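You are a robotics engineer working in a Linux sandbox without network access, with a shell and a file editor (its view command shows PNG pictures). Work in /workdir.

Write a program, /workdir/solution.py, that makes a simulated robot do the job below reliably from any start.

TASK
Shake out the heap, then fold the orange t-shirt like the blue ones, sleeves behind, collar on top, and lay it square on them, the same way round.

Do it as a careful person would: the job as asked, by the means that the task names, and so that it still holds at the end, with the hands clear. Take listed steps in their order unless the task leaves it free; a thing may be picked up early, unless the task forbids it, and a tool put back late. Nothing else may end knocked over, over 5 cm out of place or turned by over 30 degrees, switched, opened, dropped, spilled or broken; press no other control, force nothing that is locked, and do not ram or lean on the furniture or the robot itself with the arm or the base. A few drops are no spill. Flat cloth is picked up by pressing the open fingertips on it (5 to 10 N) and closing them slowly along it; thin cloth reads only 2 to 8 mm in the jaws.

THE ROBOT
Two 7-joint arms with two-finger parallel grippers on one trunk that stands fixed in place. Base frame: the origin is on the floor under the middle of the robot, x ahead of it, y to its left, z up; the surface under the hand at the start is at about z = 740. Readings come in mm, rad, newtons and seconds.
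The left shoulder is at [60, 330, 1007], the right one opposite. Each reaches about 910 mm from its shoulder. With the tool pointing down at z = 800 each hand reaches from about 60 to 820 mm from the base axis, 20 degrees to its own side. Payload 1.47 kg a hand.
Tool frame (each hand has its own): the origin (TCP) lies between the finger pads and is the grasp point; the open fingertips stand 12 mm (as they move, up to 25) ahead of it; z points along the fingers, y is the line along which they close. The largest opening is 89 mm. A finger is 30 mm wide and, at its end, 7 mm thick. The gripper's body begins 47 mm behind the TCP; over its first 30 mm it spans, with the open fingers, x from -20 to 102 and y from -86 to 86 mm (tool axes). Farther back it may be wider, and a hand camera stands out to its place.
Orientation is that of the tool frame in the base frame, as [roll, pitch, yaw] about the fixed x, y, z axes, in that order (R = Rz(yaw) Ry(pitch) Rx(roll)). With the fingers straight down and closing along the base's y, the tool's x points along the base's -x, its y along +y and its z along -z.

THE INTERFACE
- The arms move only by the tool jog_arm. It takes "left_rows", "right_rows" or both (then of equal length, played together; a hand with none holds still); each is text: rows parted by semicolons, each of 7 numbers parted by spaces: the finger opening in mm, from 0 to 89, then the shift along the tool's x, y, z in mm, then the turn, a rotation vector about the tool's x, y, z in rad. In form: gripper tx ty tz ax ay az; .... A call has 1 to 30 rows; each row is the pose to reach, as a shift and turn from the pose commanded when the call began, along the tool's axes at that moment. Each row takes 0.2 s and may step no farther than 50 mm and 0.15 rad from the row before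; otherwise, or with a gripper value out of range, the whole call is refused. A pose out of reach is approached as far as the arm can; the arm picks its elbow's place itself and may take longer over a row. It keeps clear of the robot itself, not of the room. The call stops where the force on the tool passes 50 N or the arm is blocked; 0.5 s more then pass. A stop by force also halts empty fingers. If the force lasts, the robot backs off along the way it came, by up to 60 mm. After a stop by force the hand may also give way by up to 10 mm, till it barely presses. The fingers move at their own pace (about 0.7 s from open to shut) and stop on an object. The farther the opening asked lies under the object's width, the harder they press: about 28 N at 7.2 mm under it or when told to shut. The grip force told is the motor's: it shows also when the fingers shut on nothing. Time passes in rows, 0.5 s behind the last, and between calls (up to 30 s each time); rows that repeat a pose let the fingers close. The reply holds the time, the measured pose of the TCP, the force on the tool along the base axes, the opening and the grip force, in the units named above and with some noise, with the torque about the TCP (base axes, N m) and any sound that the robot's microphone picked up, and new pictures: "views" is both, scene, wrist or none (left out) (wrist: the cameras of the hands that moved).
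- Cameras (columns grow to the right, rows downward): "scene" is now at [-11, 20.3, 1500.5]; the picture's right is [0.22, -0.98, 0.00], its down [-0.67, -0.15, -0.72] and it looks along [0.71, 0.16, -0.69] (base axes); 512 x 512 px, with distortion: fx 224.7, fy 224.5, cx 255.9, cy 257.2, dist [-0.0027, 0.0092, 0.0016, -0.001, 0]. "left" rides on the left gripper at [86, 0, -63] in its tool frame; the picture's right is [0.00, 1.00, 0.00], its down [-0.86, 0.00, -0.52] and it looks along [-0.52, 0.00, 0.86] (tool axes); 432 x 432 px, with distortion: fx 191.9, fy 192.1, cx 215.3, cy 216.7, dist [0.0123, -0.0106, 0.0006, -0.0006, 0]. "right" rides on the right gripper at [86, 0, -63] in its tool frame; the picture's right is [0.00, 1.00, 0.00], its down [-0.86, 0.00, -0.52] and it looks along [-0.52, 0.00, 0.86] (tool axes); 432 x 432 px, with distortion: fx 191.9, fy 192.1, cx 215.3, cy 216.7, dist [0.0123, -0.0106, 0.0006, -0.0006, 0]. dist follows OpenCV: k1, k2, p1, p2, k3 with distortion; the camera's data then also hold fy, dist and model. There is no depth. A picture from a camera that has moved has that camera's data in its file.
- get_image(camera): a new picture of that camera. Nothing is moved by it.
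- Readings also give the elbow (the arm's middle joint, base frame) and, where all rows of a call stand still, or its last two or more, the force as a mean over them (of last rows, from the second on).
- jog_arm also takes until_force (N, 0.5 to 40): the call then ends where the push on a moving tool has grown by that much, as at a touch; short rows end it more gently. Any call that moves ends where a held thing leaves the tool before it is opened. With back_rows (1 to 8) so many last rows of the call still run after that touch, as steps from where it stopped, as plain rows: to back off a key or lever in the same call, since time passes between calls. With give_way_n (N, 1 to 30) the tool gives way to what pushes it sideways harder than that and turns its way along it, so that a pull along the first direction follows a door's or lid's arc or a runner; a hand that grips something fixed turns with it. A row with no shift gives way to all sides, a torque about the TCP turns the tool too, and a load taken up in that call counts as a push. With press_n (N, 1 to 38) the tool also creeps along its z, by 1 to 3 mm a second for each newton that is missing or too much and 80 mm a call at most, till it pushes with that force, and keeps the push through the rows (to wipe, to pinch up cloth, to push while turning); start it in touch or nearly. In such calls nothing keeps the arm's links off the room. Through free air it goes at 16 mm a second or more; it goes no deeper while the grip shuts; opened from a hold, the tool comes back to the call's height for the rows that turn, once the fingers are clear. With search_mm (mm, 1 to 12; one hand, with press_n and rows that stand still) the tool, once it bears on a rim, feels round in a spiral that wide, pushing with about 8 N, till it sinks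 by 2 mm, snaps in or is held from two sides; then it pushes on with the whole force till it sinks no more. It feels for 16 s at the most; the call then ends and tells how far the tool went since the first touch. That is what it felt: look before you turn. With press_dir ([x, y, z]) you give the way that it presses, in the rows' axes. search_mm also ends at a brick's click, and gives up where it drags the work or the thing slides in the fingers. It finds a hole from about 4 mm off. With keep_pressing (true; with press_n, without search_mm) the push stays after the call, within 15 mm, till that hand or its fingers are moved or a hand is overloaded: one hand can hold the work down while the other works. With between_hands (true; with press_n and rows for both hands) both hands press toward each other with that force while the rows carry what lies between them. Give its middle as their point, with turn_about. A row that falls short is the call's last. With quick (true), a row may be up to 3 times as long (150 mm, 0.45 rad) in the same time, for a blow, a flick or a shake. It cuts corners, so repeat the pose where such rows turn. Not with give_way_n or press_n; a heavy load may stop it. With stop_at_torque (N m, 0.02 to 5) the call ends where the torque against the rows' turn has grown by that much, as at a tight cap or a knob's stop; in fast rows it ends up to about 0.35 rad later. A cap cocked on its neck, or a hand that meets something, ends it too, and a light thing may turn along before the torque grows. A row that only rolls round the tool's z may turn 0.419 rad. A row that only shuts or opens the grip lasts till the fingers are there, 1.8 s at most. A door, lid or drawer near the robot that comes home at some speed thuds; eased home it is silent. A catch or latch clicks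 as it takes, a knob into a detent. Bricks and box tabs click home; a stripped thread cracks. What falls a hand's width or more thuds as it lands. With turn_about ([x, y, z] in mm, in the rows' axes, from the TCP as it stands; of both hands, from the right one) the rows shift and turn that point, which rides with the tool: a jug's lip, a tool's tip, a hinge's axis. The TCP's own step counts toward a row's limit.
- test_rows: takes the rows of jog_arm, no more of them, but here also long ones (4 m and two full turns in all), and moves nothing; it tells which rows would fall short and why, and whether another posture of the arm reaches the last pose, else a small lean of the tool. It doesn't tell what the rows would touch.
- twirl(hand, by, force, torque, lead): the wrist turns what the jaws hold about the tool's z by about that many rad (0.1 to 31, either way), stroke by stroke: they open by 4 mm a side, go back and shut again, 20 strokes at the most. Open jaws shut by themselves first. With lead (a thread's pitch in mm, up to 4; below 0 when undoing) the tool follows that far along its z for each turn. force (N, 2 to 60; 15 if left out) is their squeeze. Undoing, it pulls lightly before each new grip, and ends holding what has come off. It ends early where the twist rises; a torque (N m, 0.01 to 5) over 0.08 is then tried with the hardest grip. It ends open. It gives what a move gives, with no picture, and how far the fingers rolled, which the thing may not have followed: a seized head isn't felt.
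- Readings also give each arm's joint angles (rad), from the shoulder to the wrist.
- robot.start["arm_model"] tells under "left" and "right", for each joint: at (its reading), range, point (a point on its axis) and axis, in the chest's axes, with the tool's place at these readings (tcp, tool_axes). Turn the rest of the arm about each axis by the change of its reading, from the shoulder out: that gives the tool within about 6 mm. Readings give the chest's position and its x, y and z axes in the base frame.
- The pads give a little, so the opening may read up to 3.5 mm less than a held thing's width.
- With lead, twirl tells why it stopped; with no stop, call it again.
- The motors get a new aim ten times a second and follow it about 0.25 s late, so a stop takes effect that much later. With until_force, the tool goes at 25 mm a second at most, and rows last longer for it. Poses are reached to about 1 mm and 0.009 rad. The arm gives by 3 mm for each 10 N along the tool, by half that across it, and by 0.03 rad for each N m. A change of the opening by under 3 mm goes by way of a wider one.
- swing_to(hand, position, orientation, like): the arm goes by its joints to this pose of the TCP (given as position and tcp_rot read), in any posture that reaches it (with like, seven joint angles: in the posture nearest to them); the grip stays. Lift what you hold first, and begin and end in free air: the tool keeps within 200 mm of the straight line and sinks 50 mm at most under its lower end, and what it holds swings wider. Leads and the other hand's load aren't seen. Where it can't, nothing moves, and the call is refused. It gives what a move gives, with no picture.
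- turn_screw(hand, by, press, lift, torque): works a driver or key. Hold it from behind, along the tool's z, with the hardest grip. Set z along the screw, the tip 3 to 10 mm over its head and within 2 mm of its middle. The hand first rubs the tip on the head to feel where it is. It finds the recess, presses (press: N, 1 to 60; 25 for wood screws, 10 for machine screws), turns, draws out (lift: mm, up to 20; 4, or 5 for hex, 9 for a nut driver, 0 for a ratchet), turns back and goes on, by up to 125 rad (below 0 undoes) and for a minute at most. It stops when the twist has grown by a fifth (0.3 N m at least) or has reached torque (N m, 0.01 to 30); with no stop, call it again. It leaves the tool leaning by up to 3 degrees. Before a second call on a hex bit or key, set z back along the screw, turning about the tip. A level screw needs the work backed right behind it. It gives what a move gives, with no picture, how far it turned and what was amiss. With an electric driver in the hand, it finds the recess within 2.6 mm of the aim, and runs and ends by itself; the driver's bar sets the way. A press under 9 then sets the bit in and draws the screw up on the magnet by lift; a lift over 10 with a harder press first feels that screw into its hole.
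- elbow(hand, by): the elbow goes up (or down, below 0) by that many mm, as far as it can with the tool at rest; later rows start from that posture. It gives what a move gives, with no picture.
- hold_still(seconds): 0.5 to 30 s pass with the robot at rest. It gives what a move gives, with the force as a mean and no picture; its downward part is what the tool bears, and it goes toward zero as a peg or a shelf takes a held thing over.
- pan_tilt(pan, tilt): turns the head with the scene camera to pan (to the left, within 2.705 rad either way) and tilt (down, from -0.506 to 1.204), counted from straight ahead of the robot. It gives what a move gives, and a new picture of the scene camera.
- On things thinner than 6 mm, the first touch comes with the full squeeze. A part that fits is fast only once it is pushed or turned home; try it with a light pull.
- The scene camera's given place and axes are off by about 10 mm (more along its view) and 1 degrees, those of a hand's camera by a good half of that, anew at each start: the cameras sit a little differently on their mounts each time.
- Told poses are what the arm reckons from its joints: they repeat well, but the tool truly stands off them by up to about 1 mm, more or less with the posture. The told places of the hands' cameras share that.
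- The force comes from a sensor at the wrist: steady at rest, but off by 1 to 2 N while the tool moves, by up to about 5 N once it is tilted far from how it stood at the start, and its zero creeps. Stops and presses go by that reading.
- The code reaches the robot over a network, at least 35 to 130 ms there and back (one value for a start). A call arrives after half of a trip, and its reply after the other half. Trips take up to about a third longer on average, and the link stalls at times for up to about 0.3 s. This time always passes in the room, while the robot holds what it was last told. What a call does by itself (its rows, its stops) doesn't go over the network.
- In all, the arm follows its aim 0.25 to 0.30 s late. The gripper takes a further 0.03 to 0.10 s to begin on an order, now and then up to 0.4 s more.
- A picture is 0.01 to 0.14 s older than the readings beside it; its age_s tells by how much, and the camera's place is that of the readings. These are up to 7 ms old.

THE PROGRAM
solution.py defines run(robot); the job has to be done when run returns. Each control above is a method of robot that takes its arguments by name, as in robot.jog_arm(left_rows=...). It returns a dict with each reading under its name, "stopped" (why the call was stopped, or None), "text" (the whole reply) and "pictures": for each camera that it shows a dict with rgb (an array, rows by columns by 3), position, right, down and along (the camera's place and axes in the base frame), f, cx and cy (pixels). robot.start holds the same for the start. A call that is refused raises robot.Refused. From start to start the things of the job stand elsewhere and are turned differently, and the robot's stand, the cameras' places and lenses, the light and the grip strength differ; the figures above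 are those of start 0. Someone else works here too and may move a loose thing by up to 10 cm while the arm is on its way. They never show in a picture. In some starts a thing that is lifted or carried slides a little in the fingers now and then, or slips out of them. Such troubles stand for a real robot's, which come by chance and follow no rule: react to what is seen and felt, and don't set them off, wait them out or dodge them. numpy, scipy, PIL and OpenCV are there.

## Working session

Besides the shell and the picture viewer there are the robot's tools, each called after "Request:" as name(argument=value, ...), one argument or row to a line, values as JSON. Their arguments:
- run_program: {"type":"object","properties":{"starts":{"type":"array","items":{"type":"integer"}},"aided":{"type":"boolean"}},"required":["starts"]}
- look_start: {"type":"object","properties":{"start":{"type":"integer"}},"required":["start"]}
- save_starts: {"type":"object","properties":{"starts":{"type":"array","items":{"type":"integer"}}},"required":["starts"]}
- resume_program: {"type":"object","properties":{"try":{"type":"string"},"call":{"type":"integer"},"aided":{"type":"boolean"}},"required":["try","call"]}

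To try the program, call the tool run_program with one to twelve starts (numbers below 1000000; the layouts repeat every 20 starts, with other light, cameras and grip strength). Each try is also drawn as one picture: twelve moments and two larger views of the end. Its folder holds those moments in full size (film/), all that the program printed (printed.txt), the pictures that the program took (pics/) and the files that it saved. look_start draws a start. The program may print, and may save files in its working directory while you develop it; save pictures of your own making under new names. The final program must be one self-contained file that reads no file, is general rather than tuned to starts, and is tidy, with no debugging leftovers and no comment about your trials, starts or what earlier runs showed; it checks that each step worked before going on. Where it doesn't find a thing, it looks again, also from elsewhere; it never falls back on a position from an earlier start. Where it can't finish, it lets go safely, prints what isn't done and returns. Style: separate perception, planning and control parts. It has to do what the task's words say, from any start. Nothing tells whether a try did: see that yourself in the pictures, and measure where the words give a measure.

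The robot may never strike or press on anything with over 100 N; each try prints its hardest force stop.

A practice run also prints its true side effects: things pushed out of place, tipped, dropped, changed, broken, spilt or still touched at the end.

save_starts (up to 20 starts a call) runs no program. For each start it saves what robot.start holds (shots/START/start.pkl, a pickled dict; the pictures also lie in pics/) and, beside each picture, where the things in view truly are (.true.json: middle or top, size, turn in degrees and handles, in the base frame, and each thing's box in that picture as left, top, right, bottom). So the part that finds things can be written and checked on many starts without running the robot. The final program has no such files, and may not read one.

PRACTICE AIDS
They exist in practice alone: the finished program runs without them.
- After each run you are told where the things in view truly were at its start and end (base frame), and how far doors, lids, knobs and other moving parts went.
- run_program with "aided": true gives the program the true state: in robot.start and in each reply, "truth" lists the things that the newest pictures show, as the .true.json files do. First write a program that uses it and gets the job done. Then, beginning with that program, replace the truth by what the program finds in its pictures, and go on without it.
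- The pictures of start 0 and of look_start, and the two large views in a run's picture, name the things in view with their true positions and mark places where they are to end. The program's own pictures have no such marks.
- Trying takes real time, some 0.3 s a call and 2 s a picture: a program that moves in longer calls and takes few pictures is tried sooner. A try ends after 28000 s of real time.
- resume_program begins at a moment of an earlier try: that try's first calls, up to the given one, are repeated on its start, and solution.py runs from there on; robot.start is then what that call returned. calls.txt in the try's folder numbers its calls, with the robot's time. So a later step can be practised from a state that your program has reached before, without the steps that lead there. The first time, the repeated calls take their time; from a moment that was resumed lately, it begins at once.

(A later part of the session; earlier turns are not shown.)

```bash
cd /workdir; cat src/a_geom.py src/b_camera.py src/c_map.py src/d_lie.py src/d_pile.py
```

```text
"""Shake out a heaped t-shirt, fold it like the ones on the pile and lay it on them.

Lengths are in mm and angles in rad, in the robot's base frame.  On a shirt, u runs
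across it from its middle line and v runs from the top of the neck towards the hem.
"""
from collections import namedtuple

import cv2
import numpy as np
from scipy import ndimage
from scipy.optimize import least_squares, minimize
from scipy.spatial.transform import Rotation, Slerp

HANDS = ('left', 'right')
SIDE = {'left': 1, 'right': -1}
OTHER = {'left': 'right', 'right': 'left'}
TABLE_Z = 740.0


def unit(vector):
    vector = np.asarray(vector, float)
    return vector / max(np.linalg.norm(vector), 1e-9)


def perp(vector):
    return np.array([-vector[1], vector[0]], float)


def heading(vector):
    return np.arctan2(vector[1], vector[0])


def direction(angle):
    return np.array([np.cos(angle), np.sin(angle)])


def wrap(angle):
    return (angle + np.pi) % (2 * np.pi) - np.pi


def distance(a, b):
    return np.linalg.norm(np.asarray(a, float) - b, axis=-1)


def at(xy, z):
    return np.array([xy[0], xy[1], z], float)


class Frame:
    """A shirt's (u, v) axes on the table: where its neck is and which way its hem lies."""

    def __init__(self, origin, angle):
        self.origin, self.angle = np.asarray(origin, float), angle
        self.v = direction(angle)
        self.u = perp(self.v)

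    def world(self, uv):
        return self.origin + np.asarray(uv, float) @ np.array([self.u, self.v])

    def local(self, xy):
        return (np.asarray(xy, float) - self.origin) @ np.array([self.u, self.v]).T


# ---------------------------------------------------------------------------------------
# Perception: cameras
# ---------------------------------------------------------------------------------------

class View:
    """One picture with its camera; `fix` is the turn and shift of the camera on its mount."""

    def __init__(self, name, picture, fix=(0,) * 6):
        self.name, self.rgb = name, picture['rgb']
        axes = np.array([picture['right'], picture['down'], picture['along']], float).T
        self.position = np.asarray(picture['position'], float) + axes @ np.asarray(fix[3:], float)
        self.axes = axes @ Rotation.from_rotvec(fix[:3]).as_matrix()
        self.focal = np.array([picture['f'], picture.get('fy', picture['f'])])
        self.centre = np.array([picture['cx'], picture['cy']])
        self.dist = np.asarray(picture.get('dist', [0] * 5), float)

    def slopes(self, points):
        """Tangents of the angles to the right of and below the optical axis."""
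        local = (np.asarray(points, float) - self.position) @ self.axes
        return np.clip(local[..., :2] / np.maximum(local[..., 2:], 1e-3), -1.7, 1.7)

    def project(self, points):
        x, y = np.moveaxis(self.slopes(points), -1, 0)
        k1, k2, p1, p2, k3 = self.dist
        r2 = x * x + y * y
        gain = 1 + r2 * (k1 + r2 * (k2 + r2 * k3))
        bent = np.stack([x * gain + 2 * p1 * x * y + p2 * (r2 + 2 * x * x),
                         y * gain + 2 * p2 * x * y + p1 * (r2 + 2 * y * y)], -1)
        return bent * self.focal + self.centre

    def rays(self, pixels):
        normal = ((np.asarray(pixels, float) - self.centre) / self.focal).reshape(-1, 1, 2)
        slopes = cv2.undistortPoints(normal, np.eye(3), self.dist).reshape(-1, 2)
        return np.c_[slopes, np.ones(len(slopes))] @ self.axes.T


def channels(rgb):
    return np.moveaxis(rgb.astype(np.float32), -1, 0)


def is_orange(rgb):
    r, g, b = channels(rgb)
    return (r > 1.25 * g) & (r > 1.6 * b) & (r > 45) & (g > 0.9 * b)


def is_green(rgb):
    r, g, b = channels(rgb)
    return (g - 0.7 * r - 0.3 * b > 0.12 * g) & (g > 0.93 * b) & (g > 12)


def is_blue(rgb):
    r, g, b = channels(rgb)
    return (b > 1.2 * g) & (b > 1.45 * r) & (b > 35)


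def is_white(rgb, cloth_red):
    """The print's white, judged against the brightness of the cloth round it."""
    r, g, b = channels(rgb)
    return (b > 0.62 * r) & (g > 0.72 * r) & (r > 0.62 * cloth_red)


def largest_blob(mask):
    labels, count = ndimage.label(mask)
    if count == 0:
        return mask
    return labels == 1 + np.argmax(np.bincount(labels.ravel())[1:])


def table_rim(rgb):
    """Sub-pixel points on the outline of the green table top."""
    smooth = cv2.GaussianBlur(rgb.astype(np.float32), (0, 0), 0.8)
    greenness = smooth @ np.array([-0.7, 1.0, -0.3], np.float32)
    mask = cv2.morphologyEx(is_green(smooth).astype(np.uint8), cv2.MORPH_OPEN, np.ones((5, 5)))
    offsets = np.arange(-4, 4.1, 0.5)
    found = [np.zeros((0, 2))]
    for contour in cv2.findContours(mask, cv2.RETR_EXTERNAL, cv2.CHAIN_APPROX_NONE)[0]:
        points = contour[:, 0].astype(float)
        if len(points) < 200:
            continue
        normals = (np.roll(points, -5, 0) - np.roll(points, 5, 0))[:, ::-1] * [-1, 1]
        normals /= np.linalg.norm(normals, axis=1, keepdims=True) + 1e-9
        inside = (points.min(1) > 6) & (points.max(1) < len(mask) - 7)
        points, normals = points[inside][::3], normals[inside][::3]
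        probes = points[:, None] + normals[:, None] * offsets[:, None]
        profile = ndimage.map_coordinates(greenness, [probes[..., 1], probes[..., 0]], order=1)
        inner, outer = profile[:, :3].mean(1), profile[:, -3:].mean(1)
        clean = (inner > 8) & (outer < 0.4 * inner) & (outer > -0.5 * inner)
        share = (profile - outer[:, None])[clean] / (inner - outer)[clean, None]
        found.append(points[clean] + normals[clean] * (0.5 * share.sum(1) - 4.25)[:, None])
    return np.vstack(found)


def calibrate(views):
    """Mounting errors of all cameras, from the table's outline being one flat rectangle.

    Returns the fix of each camera and the table's near, far, right and left edge.
    """
    names = HANDS + ('scene',)
    spread = np.array([[0.008] * 3 + [4, 4, 8]] * 2 + [[0.014] * 3 + [8, 8, 16]])
    rims = [(view, table_rim(view.rgb)) for view in views]
    rims = [(view, view.rays(rim) @ view.axes) for view, rim in rims if len(rim) > 10]

    def on_table(x):
        fixes = dict(zip(names, x[:18].reshape(3, 6) * spread))
        points, pixel = [], []
        for view, local in rims:
            fix = fixes[view.name]
            rays = local @ (view.axes @ Rotation.from_rotvec(fix[:3]).as_matrix()).T
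            eye = view.position + view.axes @ fix[3:]
            fall = np.maximum(-rays[:, 2], 0.05)
            depth = (eye[2] - TABLE_Z) / fall
            points.append(eye[:2] + rays[:, :2] * depth[:, None])
            pixel.append(depth * np.linalg.norm(rays, axis=1) / fall / view.focal[0])
        along = direction(x[22])
        return np.vstack(points) @ np.array([along, perp(along)]).T, np.concatenate(pixel)

    points, _ = on_table(np.zeros(23))
    edges = []
    for axis in (0, 1):
        low, high = np.percentile(points[:, axis], [0.5, 99.5])
        edges += [np.median(points[abs(points[:, axis] - end) < 45, axis]) for end in (low, high)]
    x = np.r_[np.zeros(18), edges, 0]
    for gate in (40, 15, 6):
        points, pixel = on_table(x)
        gaps = abs(points[:, [0, 0, 1, 1]] - x[18:22])
        edge = gaps.argmin(1)
        near = np.flatnonzero(gaps.min(1) < gate * np.maximum(1, pixel / 3))

        def residuals(x):
            miss = (on_table(x)[0][near, edge[near] // 2] - x[18 + edge[near]]) / pixel[near]
            soft = gate / 8
            robust = np.sign(miss) * soft * np.sqrt(np.log1p((miss / soft) ** 2))
            return np.r_[robust, 0.8 * x[:18], (x[18:22] - edges) / 200, x[22] / 0.2]

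        x = least_squares(residuals, x, x_scale=np.r_[np.ones(18), [5] * 4, 0.005], max_nfev=15).x
    return dict(zip(names, x[:18].reshape(3, 6) * spread)), x[18:22]


# ---------------------------------------------------------------------------------------
# Perception: the table from above
# ---------------------------------------------------------------------------------------

CELL = 2.0
MAP_ORIGIN = np.array([200.0, -720.0])
MAP_SHAPE = (440, 680)
MAP_XY = MAP_ORIGIN + CELL * np.moveaxis(np.indices(MAP_SHAPE), 0, -1)


def gripper_mask(view):
    """The pixels of a hand camera that its own gripper may hide."""
    below = (np.indices(view.rgb.shape[:2])[0] - view.centre[1]) / view.focal[1]
    plain = is_orange(view.rgb) | is_green(view.rgb) | is_blue(view.rgb)
    other = ndimage.binary_opening(~plain & (below > 0.1), iterations=2)
    mask = ndimage.binary_propagation(below > 0.7, mask=other | (below > 0.7))
    return ndimage.binary_dilation(mask, iterations=3).astype(np.uint8)


def rectify(view, z):
    """The picture laid on the level plane z, and the cells that the camera sees there."""
    points = np.dstack([MAP_XY, np.full(MAP_SHAPE, z)])
    pixels = view.project(points).astype(np.float32)
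    seen = (pixels.min(-1) > 1) & (pixels.max(-1) < len(view.rgb) - 2)
    rgb = cv2.remap(view.rgb, pixels[..., 0], pixels[..., 1], cv2.INTER_LINEAR)
    if view.name in HANDS:
        seen &= cv2.remap(gripper_mask(view), pixels[..., 0], pixels[..., 1], cv2.INTER_NEAREST) == 0
    return rgb, seen


def outline(mask):
    """The outer boundary of the largest blob, as points on the table."""
    contours = cv2.findContours(mask.astype(np.uint8), cv2.RETR_EXTERNAL, cv2.CHAIN_APPROX_NONE)[0]
    if not contours:
        return np.zeros((0, 2))
    return MAP_ORIGIN + CELL * max(contours, key=cv2.contourArea)[:, 0, ::-1]


class TopView:
    """What lies on the table, from one or more views; the earlier views take precedence."""

    def __init__(self, views, z=TABLE_Z + 4):
        self.rgb = np.zeros(MAP_SHAPE + (3,), np.uint8)
        self.seen = np.zeros(MAP_SHAPE, bool)
        for view in views:
            rgb, seen = rectify(view, z)
            self.rgb[seen & ~self.seen] = rgb[seen & ~self.seen]
            self.seen |= seen
        orange = largest_blob(ndimage.binary_opening(is_orange(self.rgb)))
        red, green, _ = channels(self.rgb)
        orange = ndimage.binary_dilation(orange, iterations=3, mask=red > 1.12 * green)
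        self.cloth, self.print = orange, np.zeros(MAP_SHAPE, bool)
        if orange.any():
            hull = cv2.convexHull(np.argwhere(orange)[:, ::-1].astype(np.int32))
            within = cv2.fillConvexPoly(np.zeros(MAP_SHAPE, np.uint8), hull, 1) > 0
            white = within & is_white(self.rgb, np.median(self.rgb[orange][:, 0]))
            white &= ~is_green(self.rgb)
            closed = ndimage.binary_closing(orange | white, iterations=2)
            self.cloth = largest_blob(ndimage.binary_fill_holes(closed))
            self.print = white & ~orange & ndimage.binary_fill_holes(orange)
        self.points = MAP_XY[self.cloth]
        self.outline = outline(self.cloth)
        self.area = len(self.points) * CELL ** 2

    def edge(self, near, outward, span=45, half_width=15):
        """Where the cloth ends, going outward along a finger's track through `near`."""
        along = (self.points - near) @ outward
        track = (abs((self.points - near) @ perp(outward)) < half_width) & (abs(along) < span)
        if track.sum() < 12 or along[track].max() > span - 2 * CELL:
            return None
        return near + outward * (np.sort(along[track])[-3] + CELL / 2)

    def extreme(self, outward, near=None, radius=80):
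        """The point of the outline that stands out farthest in a direction."""
        points = self.outline
        if near is not None and (distance(points, near) < radius).any():
            points = points[distance(points, near) < radius]
        along = points @ outward
        return points[along > along.max() - 2.5].mean(0)

    def deepest(self):
        """The point of the cloth that is farthest from its outline."""
        return self.points[ndimage.distance_transform_edt(self.cloth)[self.cloth].argmax()]


# ---------------------------------------------------------------------------------------
# Perception: the shirt and the pile
# ---------------------------------------------------------------------------------------

NECK, SHOULDER, CUFF_TOP = (52, 0), (171, 52), (253, 98)
CUFF_LOW, ARMPIT, HEM = (213, 191), (171, 191), (171, 484)
HALF_SHIRT = np.array([(20, 10), NECK, (62, 14), SHOULDER, CUFF_TOP, CUFF_LOW, ARMPIT, HEM], float)
SHIRT = np.vstack([HALF_SHIRT, HALF_SHIRT[::-1] * [-1, 1]])
NECKLINE = np.array([(6, 14), (20, 12), (40, 7), (57, 0), (70, 9), (95, 21)], float)
SHIRT_AREA = cv2.contourArea(SHIRT.astype(np.float32))


def draw(polygons, shrink=1):
    """A mask of the map's cells inside any of the polygons."""
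    canvas = np.zeros((MAP_SHAPE[0] // shrink, MAP_SHAPE[1] // shrink), np.uint8)
    for polygon in polygons:
        if len(polygon) > 2:
            cells = (polygon - MAP_ORIGIN)[:, ::-1] / (CELL * shrink)
            cv2.fillPoly(canvas, [np.round(cells * 16).astype(np.int32)], 1, shift=4)
    return canvas > 0


def overlap(a, b):
    return np.count_nonzero(a & b) / max(np.count_nonzero(a | b), 1)


def refine(cost, guess, steps, rounds=150):
    guess = np.asarray(guess, float)
    simplex = np.vstack([guess, guess + np.diag(steps)])
    best = minimize(cost, guess, method='Nelder-Mead',
                    options={'initial_simplex': simplex, 'maxfev': rounds, 'xatol': 0.05})
    return best.fun, best.x


def fit_outline(mask, polygon, angles, within=True):
    """The frame in which a polygon covers a mask best `within` a region, and how well it does."""
    middle = MAP_XY[mask].mean(0)
    moments = cv2.moments(polygon.astype(np.float32))
    centroid = np.array([moments['m10'], moments['m01']]) / moments['m00']

    def frame(x):
        return Frame(Frame(x[:2], x[2]).world(-centroid), x[2])

    def cost(x):
        return -overlap(mask & within, draw([frame(x).world(polygon)]) & within)

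    guesses = sorted((np.r_[middle, angle] for angle in angles), key=cost)[:2]
    score, best = min((refine(cost, guess, [8, 8, 0.06]) for guess in guesses), key=lambda r: r[0])
    return frame(best), -score


Lie = namedtuple('Lie', 'kind corners')
Lie.__doc__ = "Two free corners of the shirt, of the kind 'hem' or 'cuffs'."


def fold_along(a, b, stays):
    """The shirt's outline when folded along a-b, with the side of the point `stays` left in place."""
    normal = unit(perp(b - a))
    normal *= np.sign((stays - a) @ normal)
    sheet = Frame((400, 0), 0)
    cells = sheet.local(MAP_XY[draw([sheet.world(SHIRT)])])
    cells -= 2 * np.minimum((cells - a) @ normal, 0)[:, None] * normal
    mask = np.zeros(MAP_SHAPE, bool)
    mask[tuple(np.round((sheet.world(cells) - MAP_ORIGIN) / CELL).astype(int).T)] = True
    border = sheet.local(outline(ndimage.binary_closing(mask, iterations=2)))
    return cv2.approxPolyDP(border.astype(np.float32), 3, True)[:, 0].astype(float)


def patterns():
    """The outlines that the shirt takes when laid down from two of its corners.

    Each comes with the corners to go on by, and with whether the body lies plain in it.
    """
    flip = np.array([-1.0, 1.0])
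    hem, cuffs = Lie('hem', np.array([HEM, HEM * flip])), Lie('cuffs', np.array([CUFF_TOP, CUFF_TOP * flip]))
    yield SHIRT, hem, True
    for held, other, stays, lie in (
            (CUFF_TOP, CUFF_TOP, HEM, hem), (CUFF_LOW, CUFF_LOW, HEM, hem),
            (CUFF_TOP, CUFF_LOW, HEM, hem), (CUFF_TOP, SHOULDER, HEM, hem),
            (HEM, NECK, HEM * flip, hem), (HEM, SHOULDER, HEM * flip, hem),
            (HEM, CUFF_TOP, CUFF_TOP, cuffs)):
        shape = fold_along(np.array(held, float), other * flip, stays)
        yield shape, lie, stays is HEM
        if held != other:
            yield shape * flip, lie, stays is HEM


def evenly(curve, step=4.0):
    """Points at even steps along a curve, as complex numbers."""
    length = np.r_[0, np.cumsum(distance(curve[1:], curve[:-1]))]
    return np.interp(np.linspace(0, length[-1], round(length[-1] / step) + 1), length, curve @ [1, 1j])


def ripples(curves):
    """How far the points of each curve lie to its side, with its overall bend played down."""
    chords = curves[:, -1:] - curves[:, :1]
    aside = np.imag((curves - curves[:, :1]) * np.conj(chords)) / np.maximum(abs(chords), 1)
    bends = np.vander(np.linspace(-1, 1, curves.shape[1]), 4)
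    return aside - 0.8 * aside @ (bends @ np.linalg.pinv(bends))


def find_cuffs(top):
    """The sleeves' tips, found along the outline from the notch of the neck; None without one."""
    border = ndimage.gaussian_filter1d(top.outline, 1.5, axis=0, mode='wrap')
    border = evenly(np.vstack([border, border[:1]]))[:-1]
    if np.imag(np.conj(border) * np.roll(border, -1)).sum() < 0:
        border = border[::-1]
    notch = evenly(np.vstack([NECKLINE[::-1] * [-1, 1], NECKLINE]))
    stretches = np.array([np.roll(border, len(notch) // 2 - i)[:len(notch)] for i in range(len(border))])
    misfit = np.std(ripples(stretches) - ripples(notch[None]), axis=1)
    if misfit.min() > 1.8:
        return None
    border = np.roll(border, -misfit.argmin())
    chords = np.roll(border, -12) - np.roll(border, 12)
    bulge = -np.imag((border - np.roll(border, 12)) * np.conj(chords)) / np.maximum(abs(chords), 1)
    tips = [border[steps[bulge[steps].argmax()]] for steps in (np.arange(45, 85), -np.arange(45, 85))]
    return [np.array([tip.real, tip.imag]) for tip in tips]


def recognise(top):
    """Pairs of corners to lift the shirt by, the surest first; a mere heap has none."""
    if top.area < 0.45 * SHIRT_AREA:
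        return []
    fits = [(*fit_outline(top.cloth, shape, np.arange(0, 2 * np.pi, 0.25)), lie, plain)
            for shape, lie, plain in patterns()]
    frame, score, (kind, corners), plain = max(fits, key=lambda fit: fit[1] + 0.04 * (fit[2].kind == 'cuffs'))
    outward = {'hem': (1, 1), 'cuffs': (1, -0.3)}[kind]
    fitted = Lie(kind, [top.extreme(frame.u * outward[0] * np.sign(corner[0]) + frame.v * outward[1],
                                    frame.world(corner)) for corner in corners])
    cuffs = find_cuffs(top)
    lies = [Lie('cuffs', cuffs)] if cuffs else []
    if score > 0.84:
        lies.insert(0 if plain else 1, fitted)
    return lies


def shows_print(top):
    return np.count_nonzero(top.print) * CELL ** 2 > 700


def find_neck(top, frame):
    """The point between both tips of the collar, which are sought near where `frame` has them."""
    return np.mean([top.extreme(0.1 * side * frame.u - frame.v, frame.world((side * NECK[0], 0)), 35)
                    for side in (1, -1)], 0)


def shoulder_drop(top, frame):
    """How far below the neck the cloth begins on the lower of the two shoulders."""
    u, v = frame.local(top.points).T
    return max(v[abs(u - shoulder) < 5].min(initial=1000) for shoulder in (-115, 115))


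def find_laid_out(top, hem):
    """The frame of the shirt that trails from the middle of its raised hem, and how well it fits."""
    frame, score = fit_outline(top.cloth, SHIRT, [0], MAP_XY[..., 0] < hem[0] - 120)
    neck = find_neck(top, frame)
    return Frame(neck, heading(hem - neck)), score


def find_half_folded(top, frame):
    """The frame of the shirt that is folded in half, square to its fold, and its length."""
    border = frame.local(top.outline)
    fold = border[(abs(border[:, 0]) < 130) & (border[:, 1] > 170)]
    if len(fold) < 50:
        return frame, 0
    frame = Frame(frame.origin, frame.angle - np.arctan(np.polyfit(*fold.T, 1)[0]))
    u, v = frame.local(top.points).T
    neck, end = np.percentile(v[abs(u) < 100], [0.1, 99.5])
    middle = np.percentile(u[v > end - 40], [0.5, 99.5]).mean()
    return Frame(frame.world((middle, neck)), frame.angle), end - neck


def find_crease(top, frame, side):
    """How far from the middle line a turned-over side ends, or None if that is hidden."""
    u, v = frame.local(top.outline).T
    edge = top.outline[(abs(v - 95) < 35) & (abs(side * u - 130) < 50)]
    beyond = np.round((edge + side * frame.u * 12 - MAP_ORIGIN) / CELL).astype(int)
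    edge = edge[is_green(top.rgb)[tuple(beyond.T)]]
    return side * frame.local(edge)[:, 0].mean() if len(edge) > 10 else None


Packet = namedtuple('Packet', 'frame width length fill')
Packet.__doc__ = 'A folded shirt: `frame` is at the middle of its collar edge, with v towards its fold.'


def bounding_box(points, angle):
    """The middle, angle and size of the tightest rectangle whose v axis is near `angle`."""
    def extent(turn, spare):
        return np.percentile(Frame((0, 0), turn).local(points), [spare, 100 - spare], axis=0)

    angle = min(angle + np.arange(-0.3, 0.3, 0.01), key=lambda turn: np.diff(extent(turn, 1), axis=0).prod())
    low, high = extent(angle, 0.05)
    return Frame((0, 0), angle).world((low + high) / 2), angle, high - low + CELL


def find_packet(top, angle):
    middle, angle, (width, length) = bounding_box(top.points, angle)
    return Packet(Frame(middle - direction(angle) * length / 2, angle), width, length, top.area / (width * length))


Pile = namedtuple('Pile', 'frame width length top print outline')
Pile.__doc__ = """The top shirt of the pile: `frame` is at its middle, with v towards its collar.

`top` is the height of its print; the print's middle and the outline are given in that frame.
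"""


def colour_blob(view, colour, z):
    """The picture laid on the plane z, the cells seen there, and the shirt of that colour or None."""
    rgb, seen = rectify(view, z)
    mask = colour(rgb) & seen
    blob = ndimage.binary_dilation(largest_blob(ndimage.binary_opening(mask, iterations=2)), iterations=6, mask=mask)
    return rgb, seen, blob if blob.sum() * CELL ** 2 > 15000 else None


def pile_masks(view, colour, z):
    """A folded shirt, the frame of its print and the words below that; None unless all are in view."""
    rgb, seen, blob = colour_blob(view, colour, z)
    if blob is None:
        return None
    hull = draw([cv2.convexHull(MAP_XY[blob].astype(np.float32))[:, 0]])
    paleness = channels(rgb).min(0)
    white = hull & (paleness > (np.median(paleness[blob]) + np.percentile(paleness[hull], 97)) / 2)
    shirt = ndimage.binary_fill_holes(ndimage.binary_closing(blob | white, iterations=2))
    patch = largest_blob(ndimage.binary_opening(ndimage.binary_fill_holes(white), iterations=6))
    if not patch.any() or not seen[ndimage.binary_dilation(shirt, iterations=3)].all():
        return None
    gap = ndimage.distance_transform_edt(~patch) * CELL
    words = white & (gap > 6) & (gap < 40) & ndimage.binary_erosion(shirt, iterations=3)
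    return (shirt, patch, words) if words.any() else None


def find_pile(views, colour):
    """The pile's top shirt from two views, whose parallax gives its height; None if it is hidden."""
    level = TABLE_Z + 55
    masks = [pile_masks(view, colour, level) for view in views]
    if None in masks:
        return None
    spots = [MAP_XY[patch].mean(0) for _, patch, _ in masks]
    slopes = [(view.position[:2] - spot) / (view.position[2] - level) for view, spot in zip(views, spots)]
    closing = slopes[0] - slopes[1]
    top = level + (spots[1] - spots[0]) @ closing / (closing @ closing)
    masks = [pile_masks(view, colour, top - 14) for view in views]
    if None in masks:
        return None
    shirt, patch = masks[0][0] & masks[1][0], MAP_XY[masks[0][1] | masks[1][1]]
    if not shirt.any():
        return None
    up = np.linalg.eigh(np.cov(patch.T))[1][:, 0]
    up *= np.sign(up @ (patch.mean(0) - MAP_XY[masks[0][2] | masks[1][2]].mean(0)))
    middle, angle, size = bounding_box(MAP_XY[shirt], heading(up))
    frame = Frame(middle, angle)
    return Pile(frame, *size, top, frame.local(patch.mean(0)), frame.local(outline(shirt)))


def bulge(shirt):
    """How far anything stands out from the two sides and the fold of a folded shirt."""
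    u, v = shirt.outline.T
    sides = abs(v + 20) < 0.35 * shirt.length
    edges = ((u, sides & (u > 0)), (-u, sides & (u < 0)), (-v, (abs(u) < 0.4 * shirt.width) & (v < 0)))
    return max(out.max() - np.median(out[edge]) if edge.any() else np.inf for out, edge in edges)


def find_fault(shirt, pile):
    """What keeps the shirt that was laid on the pile from being neat, or None."""
    size, wanted = np.array([shirt.width, shirt.length]), np.array([pile.width, pile.length])
    border = pile.frame.local(shirt.frame.world(shirt.outline))
    shift = shirt.print - pile.print - (0, (shirt.length - pile.length) / 2)
    faults = {
        'is not of the size of the blue ones': abs(size - wanted).max() > 21,
        'is not square on the pile': (abs(np.r_[border.min(0) + wanted / 2, border.max(0) - wanted / 2]).max() > 21
                                      or abs(wrap(shirt.frame.angle - pile.frame.angle)) > 0.12),
        'is not a rectangle': cv2.contourArea(shirt.outline.astype(np.float32)) < 0.86 * size.prod(),
        'has something sticking out': bulge(shirt) > 14,
        'does not show its collar in the middle': abs(shift[0]) > 18 or abs(shift[1]) > 25,
        'is not smooth': shirt.top - pile.top > 48}
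    return next((fault for fault, found in faults.items() if found), None)


def has_moved(pile, view):
    """Whether blue cloth shows outside the place where the pile was."""
    rgb, seen = rectify(view, pile.top - 14)
    blue = abs(pile.frame.local(MAP_XY[ndimage.binary_opening(is_blue(rgb) & seen)]))
    beyond = (blue - [pile.width / 2, pile.length / 2]).max(1)
    return np.count_nonzero((beyond > 15) & (beyond < 110)) * CELL ** 2 > 800
```

```bash
cd /workdir; cat dev/go.sh dev/hooks.py dev/full.py dev/e33.py dev/res.sh dev/notes.sh dev/lays.py dev/finals.py; ls runs | tail -20
```

```text
cd /workdir; cat src/*.py dev/hooks.py dev/$1.py > solution.py; python3 -m pyflakes solution.py 2>/dev/null | head; python3 -c "import solution"; date
import pickle, time, os, builtins
def log(*a):
    with open('log.txt','a') as f: builtins.print(*a,file=f)
np.set_printoptions(suppress=True,precision=1,linewidth=200)
STD=('time_s','left_','right_','chest','head','left joints','right joints','truth')
class Spy:
    def __init__(s,r): s.r=r; s.start=r.start; s.Refused=r.Refused; s.n=0; s.t0=time.time(); s.hands=None; s.tee=None; s.truth=None
    def __getattr__(s,name):
        f=getattr(s.r,name)
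        def call(**k):
            rep=f(**k); s.n+=1
            import sys
            fr=sys._getframe(1);st=[]
            while fr and len(st)<4:
                if fr.f_code.co_name not in('move','view','glance','carry','<listcomp>','<dictcomp>','<genexpr>','g_','succeeds','attempt','<lambda>'): st.append(fr.f_code.co_name)
                if fr.f_code.co_name=='run': break
                fr=fr.f_back
            if name=='get_image':
                c=k['camera'];s.truth=rep.get('truth')
                pickle.dump(dict(rep['pictures'][c],name=c,truth=rep.get('truth'),fix=s.hands.fixes[c] if s.hands else np.zeros(6),tag='/'.join(st)),open(f'{s.n:03d}_{c}.pkl','wb'))
                t=[t for t in rep.get('truth') or [] if 'orange' in t['name']]
                s.tee=t[0] if t else s.tee
                log(s.n,'pic',c,'/'.join(st[:3]),*([t[0]['own_corners'],t[0]['neck'],t[0]['lies_open']] if t else []))
            elif 'left_position' in rep:
                def tip(h): return np.round(np.array(rep[h+'_position'])+Rotation.from_euler('xyz',rep[h+'_tcp_rot']).apply([0,0,25])).astype(int).tolist()
                log(s.n,f"[{time.time()-s.t0:.0f}s sim {rep['time_s']:.1f}]",'/'.join(st[:3]),*[f"{h[0]}:{tip(h)} w{rep[h+'_width']} F{rep[h+'_ft_force']} j{np.array(rep[h+'_joint angles'])}" for h in HANDS if name!='jog_arm' or h+'_rows' in k],*[x[:140] for x in rep['text'].split('\n') if not x.startswith(STD)])
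            else: log(s.n,name,rep['text'][:400])
            return rep
        return call
def dev_hands(robot,cached=True):
    spy=Spy(robot);hands=Hands(spy);spy.hands=hands
    pic=robot.get_image(camera='scene')['pictures']['scene'];spy.n+=1
    fn=f"/workdir/dev/cal/{pic['f']:.2f}_{pic['cx']:.2f}.pkl"
    if cached and os.path.exists(fn): hands.fixes,hands.table=pickle.load(open(fn,'rb'))
    else:
        hands.calibrate()
        try: pickle.dump((hands.fixes,hands.table),open(fn,'wb'))
        except Exception as e: log('nosave',e)
    log('cal',hands.table,{k:np.r_[v[:3]*1000,v[3:]] for k,v in hands.fixes.items()})
    return hands
def note(*a): log('NOTE',*[round(float(x),3) if isinstance(x,float) else x for x in a])
CACHED=True
_init=Job.__init__
def _dev_init(self,robot):
    _init(self,robot);self.hands=dev_hands(robot,CACHED);self.arms=self.hands.arms
Job.__init__=_dev_init
def print(*a):
    builtins.print(*a);note('PRINT',*a)
def logged(name,fmt,owner=None):
    f=getattr(owner,name) if owner else globals()[name]
    def g_(*a,**k):
        r=f(*a,**k)
        try: note(name,*(fmt(r,*a) if r is not None else [None]))
        except Exception as e: note(name,'ERR',e)
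        return r
    if owner: setattr(owner,name,g_)
    else: globals()[name]=g_
fr_=lambda f:(f.origin,float(f.angle))
logged('recognise',lambda r,top:(top.area,[(l.kind,np.round(l.corners).tolist()) for l in r]))
logged('plan_lift',lambda r,*a:r[:1])
logged('find_laid_out',lambda r,top,hem:(*fr_(r[0]),'fit',r[1],'drop',shoulder_drop(top,r[0]),'print',shows_print(top)))
logged('find_half_folded',lambda r,*a:(*fr_(r[0]),r[1]))
logged('find_packet',lambda r,*a:(*fr_(r.frame),*r[1:]))
logged('find_pile',lambda r,*a:(*fr_(r.frame),np.array(r[1:4]),r.print,'bulge',bulge(r),'fill',cv2.contourArea(r.outline.astype(np.float32))/r.width/r.length))
def _edges(r,shirt,pile):
    b=pile.frame.local(shirt.frame.world(shirt.outline));w=np.array([pile.width,pile.length])/2
    return r,'edges',b.min(0)+w,b.max(0)-w,wrap(shirt.frame.angle-pile.frame.angle)
_ff=find_fault
def find_fault(shirt,pile):
    r=_ff(shirt,pile);note('find_fault',*_edges(r,shirt,pile));return r
logged('find_crease',lambda r,*a:[r])
_off=Arms.is_off
def _is_off(s,h):
    r=_off(s,h)
    if r: log('  off',h,s.state[h][:3]-s.tip(h),(s.rotation[h].inv()*s.turn(h)).as_rotvec()*1000)
    return r
Arms.is_off=_is_off
logged('has_moved',lambda r,*a:[r])
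logged('plan_pile_turn',lambda r,p:(*fr_(r),r.angle-p.frame.angle))
logged('tighten',lambda r,*a:[r],Span)
PATIENCE=300
CACHED=False
_run=run
def run(robot):
    _run(robot)
PILES={0:Pile(Frame((608.7,-345.2),0.468),215.7,238.3,776.2,np.array([3.8,-37.4]),None),
 1:Pile(Frame((572.7,-281.5),-0.038),214.5,238.3,775.9,np.array([6,-37.7]),None)}
_carry=Hands.carry
def carry(self,goals,step=45.0):
    _carry(self,goals,step);self.glance(-0.3)
Hands.carry=carry
def run(robot):
    job=Job(robot);c=job.spot(is_blue).mean(0)
    job.pile=min(PILES.values(),key=lambda p:distance(p.frame.origin,c))
    job.bring_pile_within_reach=lambda:None
    job.succeeds(lambda:job.stack(Frame((390,80),0.03)))
cd /workdir/dev; r=$(ls -d ../runs/0* | tail -1); date; cut -c1-250 $r/log.txt | sed 's/j\[[^]]*\]//g' | grep -E "pick_up|lay_on|NOTE" | grep -vE "park|pic (left|right)" | cut -c1-190; python3 hang.py $r
for d in "$@"; do echo "== $d"; awk '/^[0-9]+ /{n=$1} /^NOTE/{print n, $0}' $d/log.txt | grep -v -E 'NOTE recognise|has_moved False|plan_pile_turn None' | sed -E 's/NOTE //; s/ +/ /g' | cut -c1-150 | awk '{ if ($2=="plan_lift"||$2=="tighten") printf "%s%s ", ($2=="plan_lift"?"|"$1":":""), ($2=="tighten"?int($3):$3); else print }'; done
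# lays.py runs: jaw readings and shape measures of each lay-down
from core import *
import re
def shape(p):
    u,v=p.outline.T
    def w(k):
        s=abs(v-k)<5;return u[s].max(),-u[s].min()
    near=[-v[(abs(u-k)<8)&(v<0)].min() if ((abs(u-k)<8)&(v<0)).any() else 0 for k in (80,0,-80)]
    return 'notch %3.0f %3.0f'%(near[0]-near[1],near[2]-near[1]),'half-widths sh %3.0f %3.0f mid %3.0f %3.0f fold %3.0f %3.0f'%(*w(55),*w(-10),*w(-85))
for r in sys.argv[1:]:
    last=[];rec=[]
    for l in open(r+'/log.txt'):
        m=re.match(r'(\d+) pic (\w+)',l)
        if m: last.append(f'{r}/{int(m[1]):03d}_{m[2]}.pkl')
        if l.startswith('NOTE find_packet'):
            rec=[];t=TopView([load(last[-1])],752);pk=find_packet(t,0);u,v=pk.frame.local(t.points).T
            e=[v[abs(u-k)<8].max() for k in (75,0,-75)];pn='pk %3.0f prot %2.0f %2.0f'%(pk.width,e[0]-e[1],e[2]-e[1])
        if re.search(r'\] (pinch_once/pinch/pick_up|reach/pick_up|reach/lay_on)',l):
            w=re.findall(r' w([\d.]+) F\[(.*?)\]',l)
            if len(w)==2 and float(w[0][0])<20: rec.append(f'{w[0][0]}/{w[1][0]}'+('(%.1f)'%((eval(w[1][1])[1]-eval(w[0][1])[1])/2) if 'reach/pick' in l else ''))
        if l.startswith('NOTE find_fault'):
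            p=find_pile([load(f) for f in last[-2:]],is_orange)
            print(last[-1][8:-10].replace('start',''),pn,*shape(p),'fill %.3f'%(cv2.contourArea(p.outline.astype(np.float32))/p.width/p.length),'top %.0f'%p.top,'pu %3.0f'%p.print[0],*rec[:3])
# finals.py runs... : packet before pick-up, laid shirt, with measures
from core import *
import re
ims=[]
for r in sys.argv[1:]:
    L=open(r+'/log.txt').read().split('\n');last=[];pile=None
    for l in L:
        m=re.match(r'(\d+) pic (\w+)',l)
        if m: last.append(f'{r}/{int(m[1]):03d}_{m[2]}.pkl')
        if l.startswith('NOTE find_packet') or l.startswith('NOTE find_fault') or (os.environ.get('HALF') and l.startswith('NOTE find_half')):
            z=795 if 'fault' in l else 752
            v=load(last[-1]);t=TopView([v],z);m=(t.points.max(0)+t.points.min(0))/2;R=175 if 'half' not in l else 270
            c=Canvas(v,(m[0]-R,m[0]+R,m[1]-R,m[1]+R),R/175*1.15,z,last[-1].split('runs/')[-1][:-4].replace('start',''));c.truth(v);ims.append(cv2.resize(c.im,(304,304)))
sheet(ims,int(os.environ.get('COLS',6)))
037_start177
038_start183
039_start183
040_start183
041_start183
042_start183
043_start183
044_start177
045_start184
045_start185
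045_start186
045_start187
045_start188
045_start189
045_start190
045_start191
045_start192
045_start197
045_start199
045_start202
```

```bash
cd /workdir/dev; python3 finals.py ../runs/045_*; python3 lays.py ../runs/045_* ../runs/036_*
```

```text
045_184/160 pk 226 prot  8 -2 notch  11  10 half-widths sh 104 105 mid 112 105 fold 110 110 fill 0.860 top 809 pu  -7 4.3/4.3 4.3/4.0(0.6) 4.3/3.3
045_185/147 pk 228 prot  9 -1 notch   7   8 half-widths sh 109 106 mid 108 105 fold 103 110 fill 0.886 top 814 pu   4 5.8/8.3 5.0/4.7(0.8) 4.7/4.7
045_186/146 pk 224 prot  4  6 notch   3  11 half-widths sh 104  98 mid 107 106 fold 107 107 fill 0.877 top 812 pu  -9 8.4/8.4 4.8/7.6(1.2) 4.8/7.6
045_187/146 pk 226 prot  5  5 notch   4  15 half-widths sh 104 105 mid 102 107 fold 112 112 fill 0.837 top 819 pu  -3 7.6/6.1 7.2/4.8(0.0) 7.2/4.4
045_187/334 pk 217 prot 12  5 notch   9  11 half-widths sh  98 101 mid  97 104 fold 102 103 fill 0.877 top 820 pu   7 6.1/5.5 5.5/5.1(0.7) 5.5/5.1
045_188/170 pk 213 prot -0  6 notch   1  11 half-widths sh  94  81 mid  98  91 fold 101 102 fill 0.827 top 814 pu   4 5.5/7.9 4.8/4.1(0.5) 4.8/4.1
045_188/335 pk 220 prot -3  3 notch   5   5 half-widths sh  93  96 mid  97 102 fold 104 106 fill 0.865 top 811 pu   1 2.4/7.7 4.3/4.3(0.9) 4.3/4.3
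045_189/249 pk 235 prot  4 -3 notch   6   7 half-widths sh 115 116 mid 116 112 fold 114 109 fill 0.889 top 807 pu  -6 5.9/5.0 5.3/4.3(2.5) 5.3/4.3
045_190/218 pk 232 prot  7  5 notch   7  19 half-widths sh 102 107 mid 111 111 fold 115 116 fill 0.825 top 804 pu -27 4.5/6.7 3.9/5.3(0.6) 3.9/4.8
045_191/333 pk 213 prot  7  4 notch   3  10 half-widths sh  97  94 mid  98  96 fold  98 101 fill 0.879 top 815 pu   6 7.1/6.1 5.1/5.4(1.3) 4.8/5.4
045_192/250 pk 218 prot  0  4 notch   4  10 half-widths sh  99  87 mid 100  95 fold 105 103 fill 0.831 top 811 pu  -3 6.5/8.3 5.2/7.3(2.6) 5.2/7.3
045_197/156 pk 226 prot  6  4 notch   0  10 half-widths sh 113 109 mid 109 113 fold 109 113 fill 0.888 top 803 pu -22 6.7/7.0 6.1/6.4(1.5) 5.1/6.1
045_197/336 pk 234 prot  2 -2 notch   9   5 half-widths sh 116 114 mid 121 123 fold 114 106 fill 0.850 top 802 pu  41 6.7/4.5 6.4/3.5(1.0) 6.1/3.5
045_199/203 pk 232 prot -1  8 notch   3  12 half-widths sh 111 108 mid 108 112 fold 104 113 fill 0.860 top 811 pu -11 7.8/6.3 4.1/6.3(1.4) 4.1/5.9
045_202/157 pk 214 prot  2  6 notch   3  15 half-widths sh 108 102 mid 107 107 fold 100 109 fill 0.864 top 810 pu  -7 8.0/5.1 3.2/4.4(0.3) 3.2/4.4
045_202/303 pk 228 prot  2  6 notch  17  21 half-widths sh 110 106 mid 109 109 fold 107 113 fill 0.839 top 810 pu  10 7.6/5.5 4.4/5.1(0.0) 4.0/5.1
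036_172/209 pk 234 prot -4 -2 notch   4   3 half-widths sh 112 114 mid 114 110 fold 112 107 fill 0.914 top 807 pu   1 6.7/6.7(0.5) 6.7/6.7 7.0/7.0
036_174/160 pk 249 prot -2 -3 notch  17   4 half-widths sh 113 119 mid 114 115 fold 114 113 fill 0.847 top 805 pu  -1 7.3/5.9(0.2) 6.9/5.3 6.9/5.3
036_174/333 pk 241 prot -2 -3 notch   5   5 half-widths sh 107 107 mid 109 106 fold 104 105 fill 0.904 top 816 pu  -1 5.9/6.3(-0.2) 5.6/5.9 5.9/5.9
036_175/223 pk 238 prot -4 -2 notch  -0   1 half-widths sh 123 123 mid 117 122 fold 115 116 fill 0.909 top 808 pu   0 6.4/4.8(-0.8) 5.9/4.8 5.9/4.8
036_178/182 pk 221 prot  2 -3 notch   0   4 half-widths sh 100 101 mid 102 102 fold 100 102 fill 0.917 top 807 pu -10 6.1/4.4(0.2) 6.1/4.4(0.2) 6.1/4.4(0.0)
036_179/268 pk 231 prot  3 -1 notch   7   6 half-widths sh  94  98 mid  96 102 fold 103 104 fill 0.869 top 812 pu   3 6.8/6.4(-0.2) 6.8/6.4 6.8/6.4
036_183/330 pk 247 prot  2 -4 notch   2   5 half-widths sh 113 114 mid 111 112 fold 109 114 fill 0.904 top 812 pu  -4 6.4/6.0(-0.5) 6.0/5.2 6.4/5.2
```

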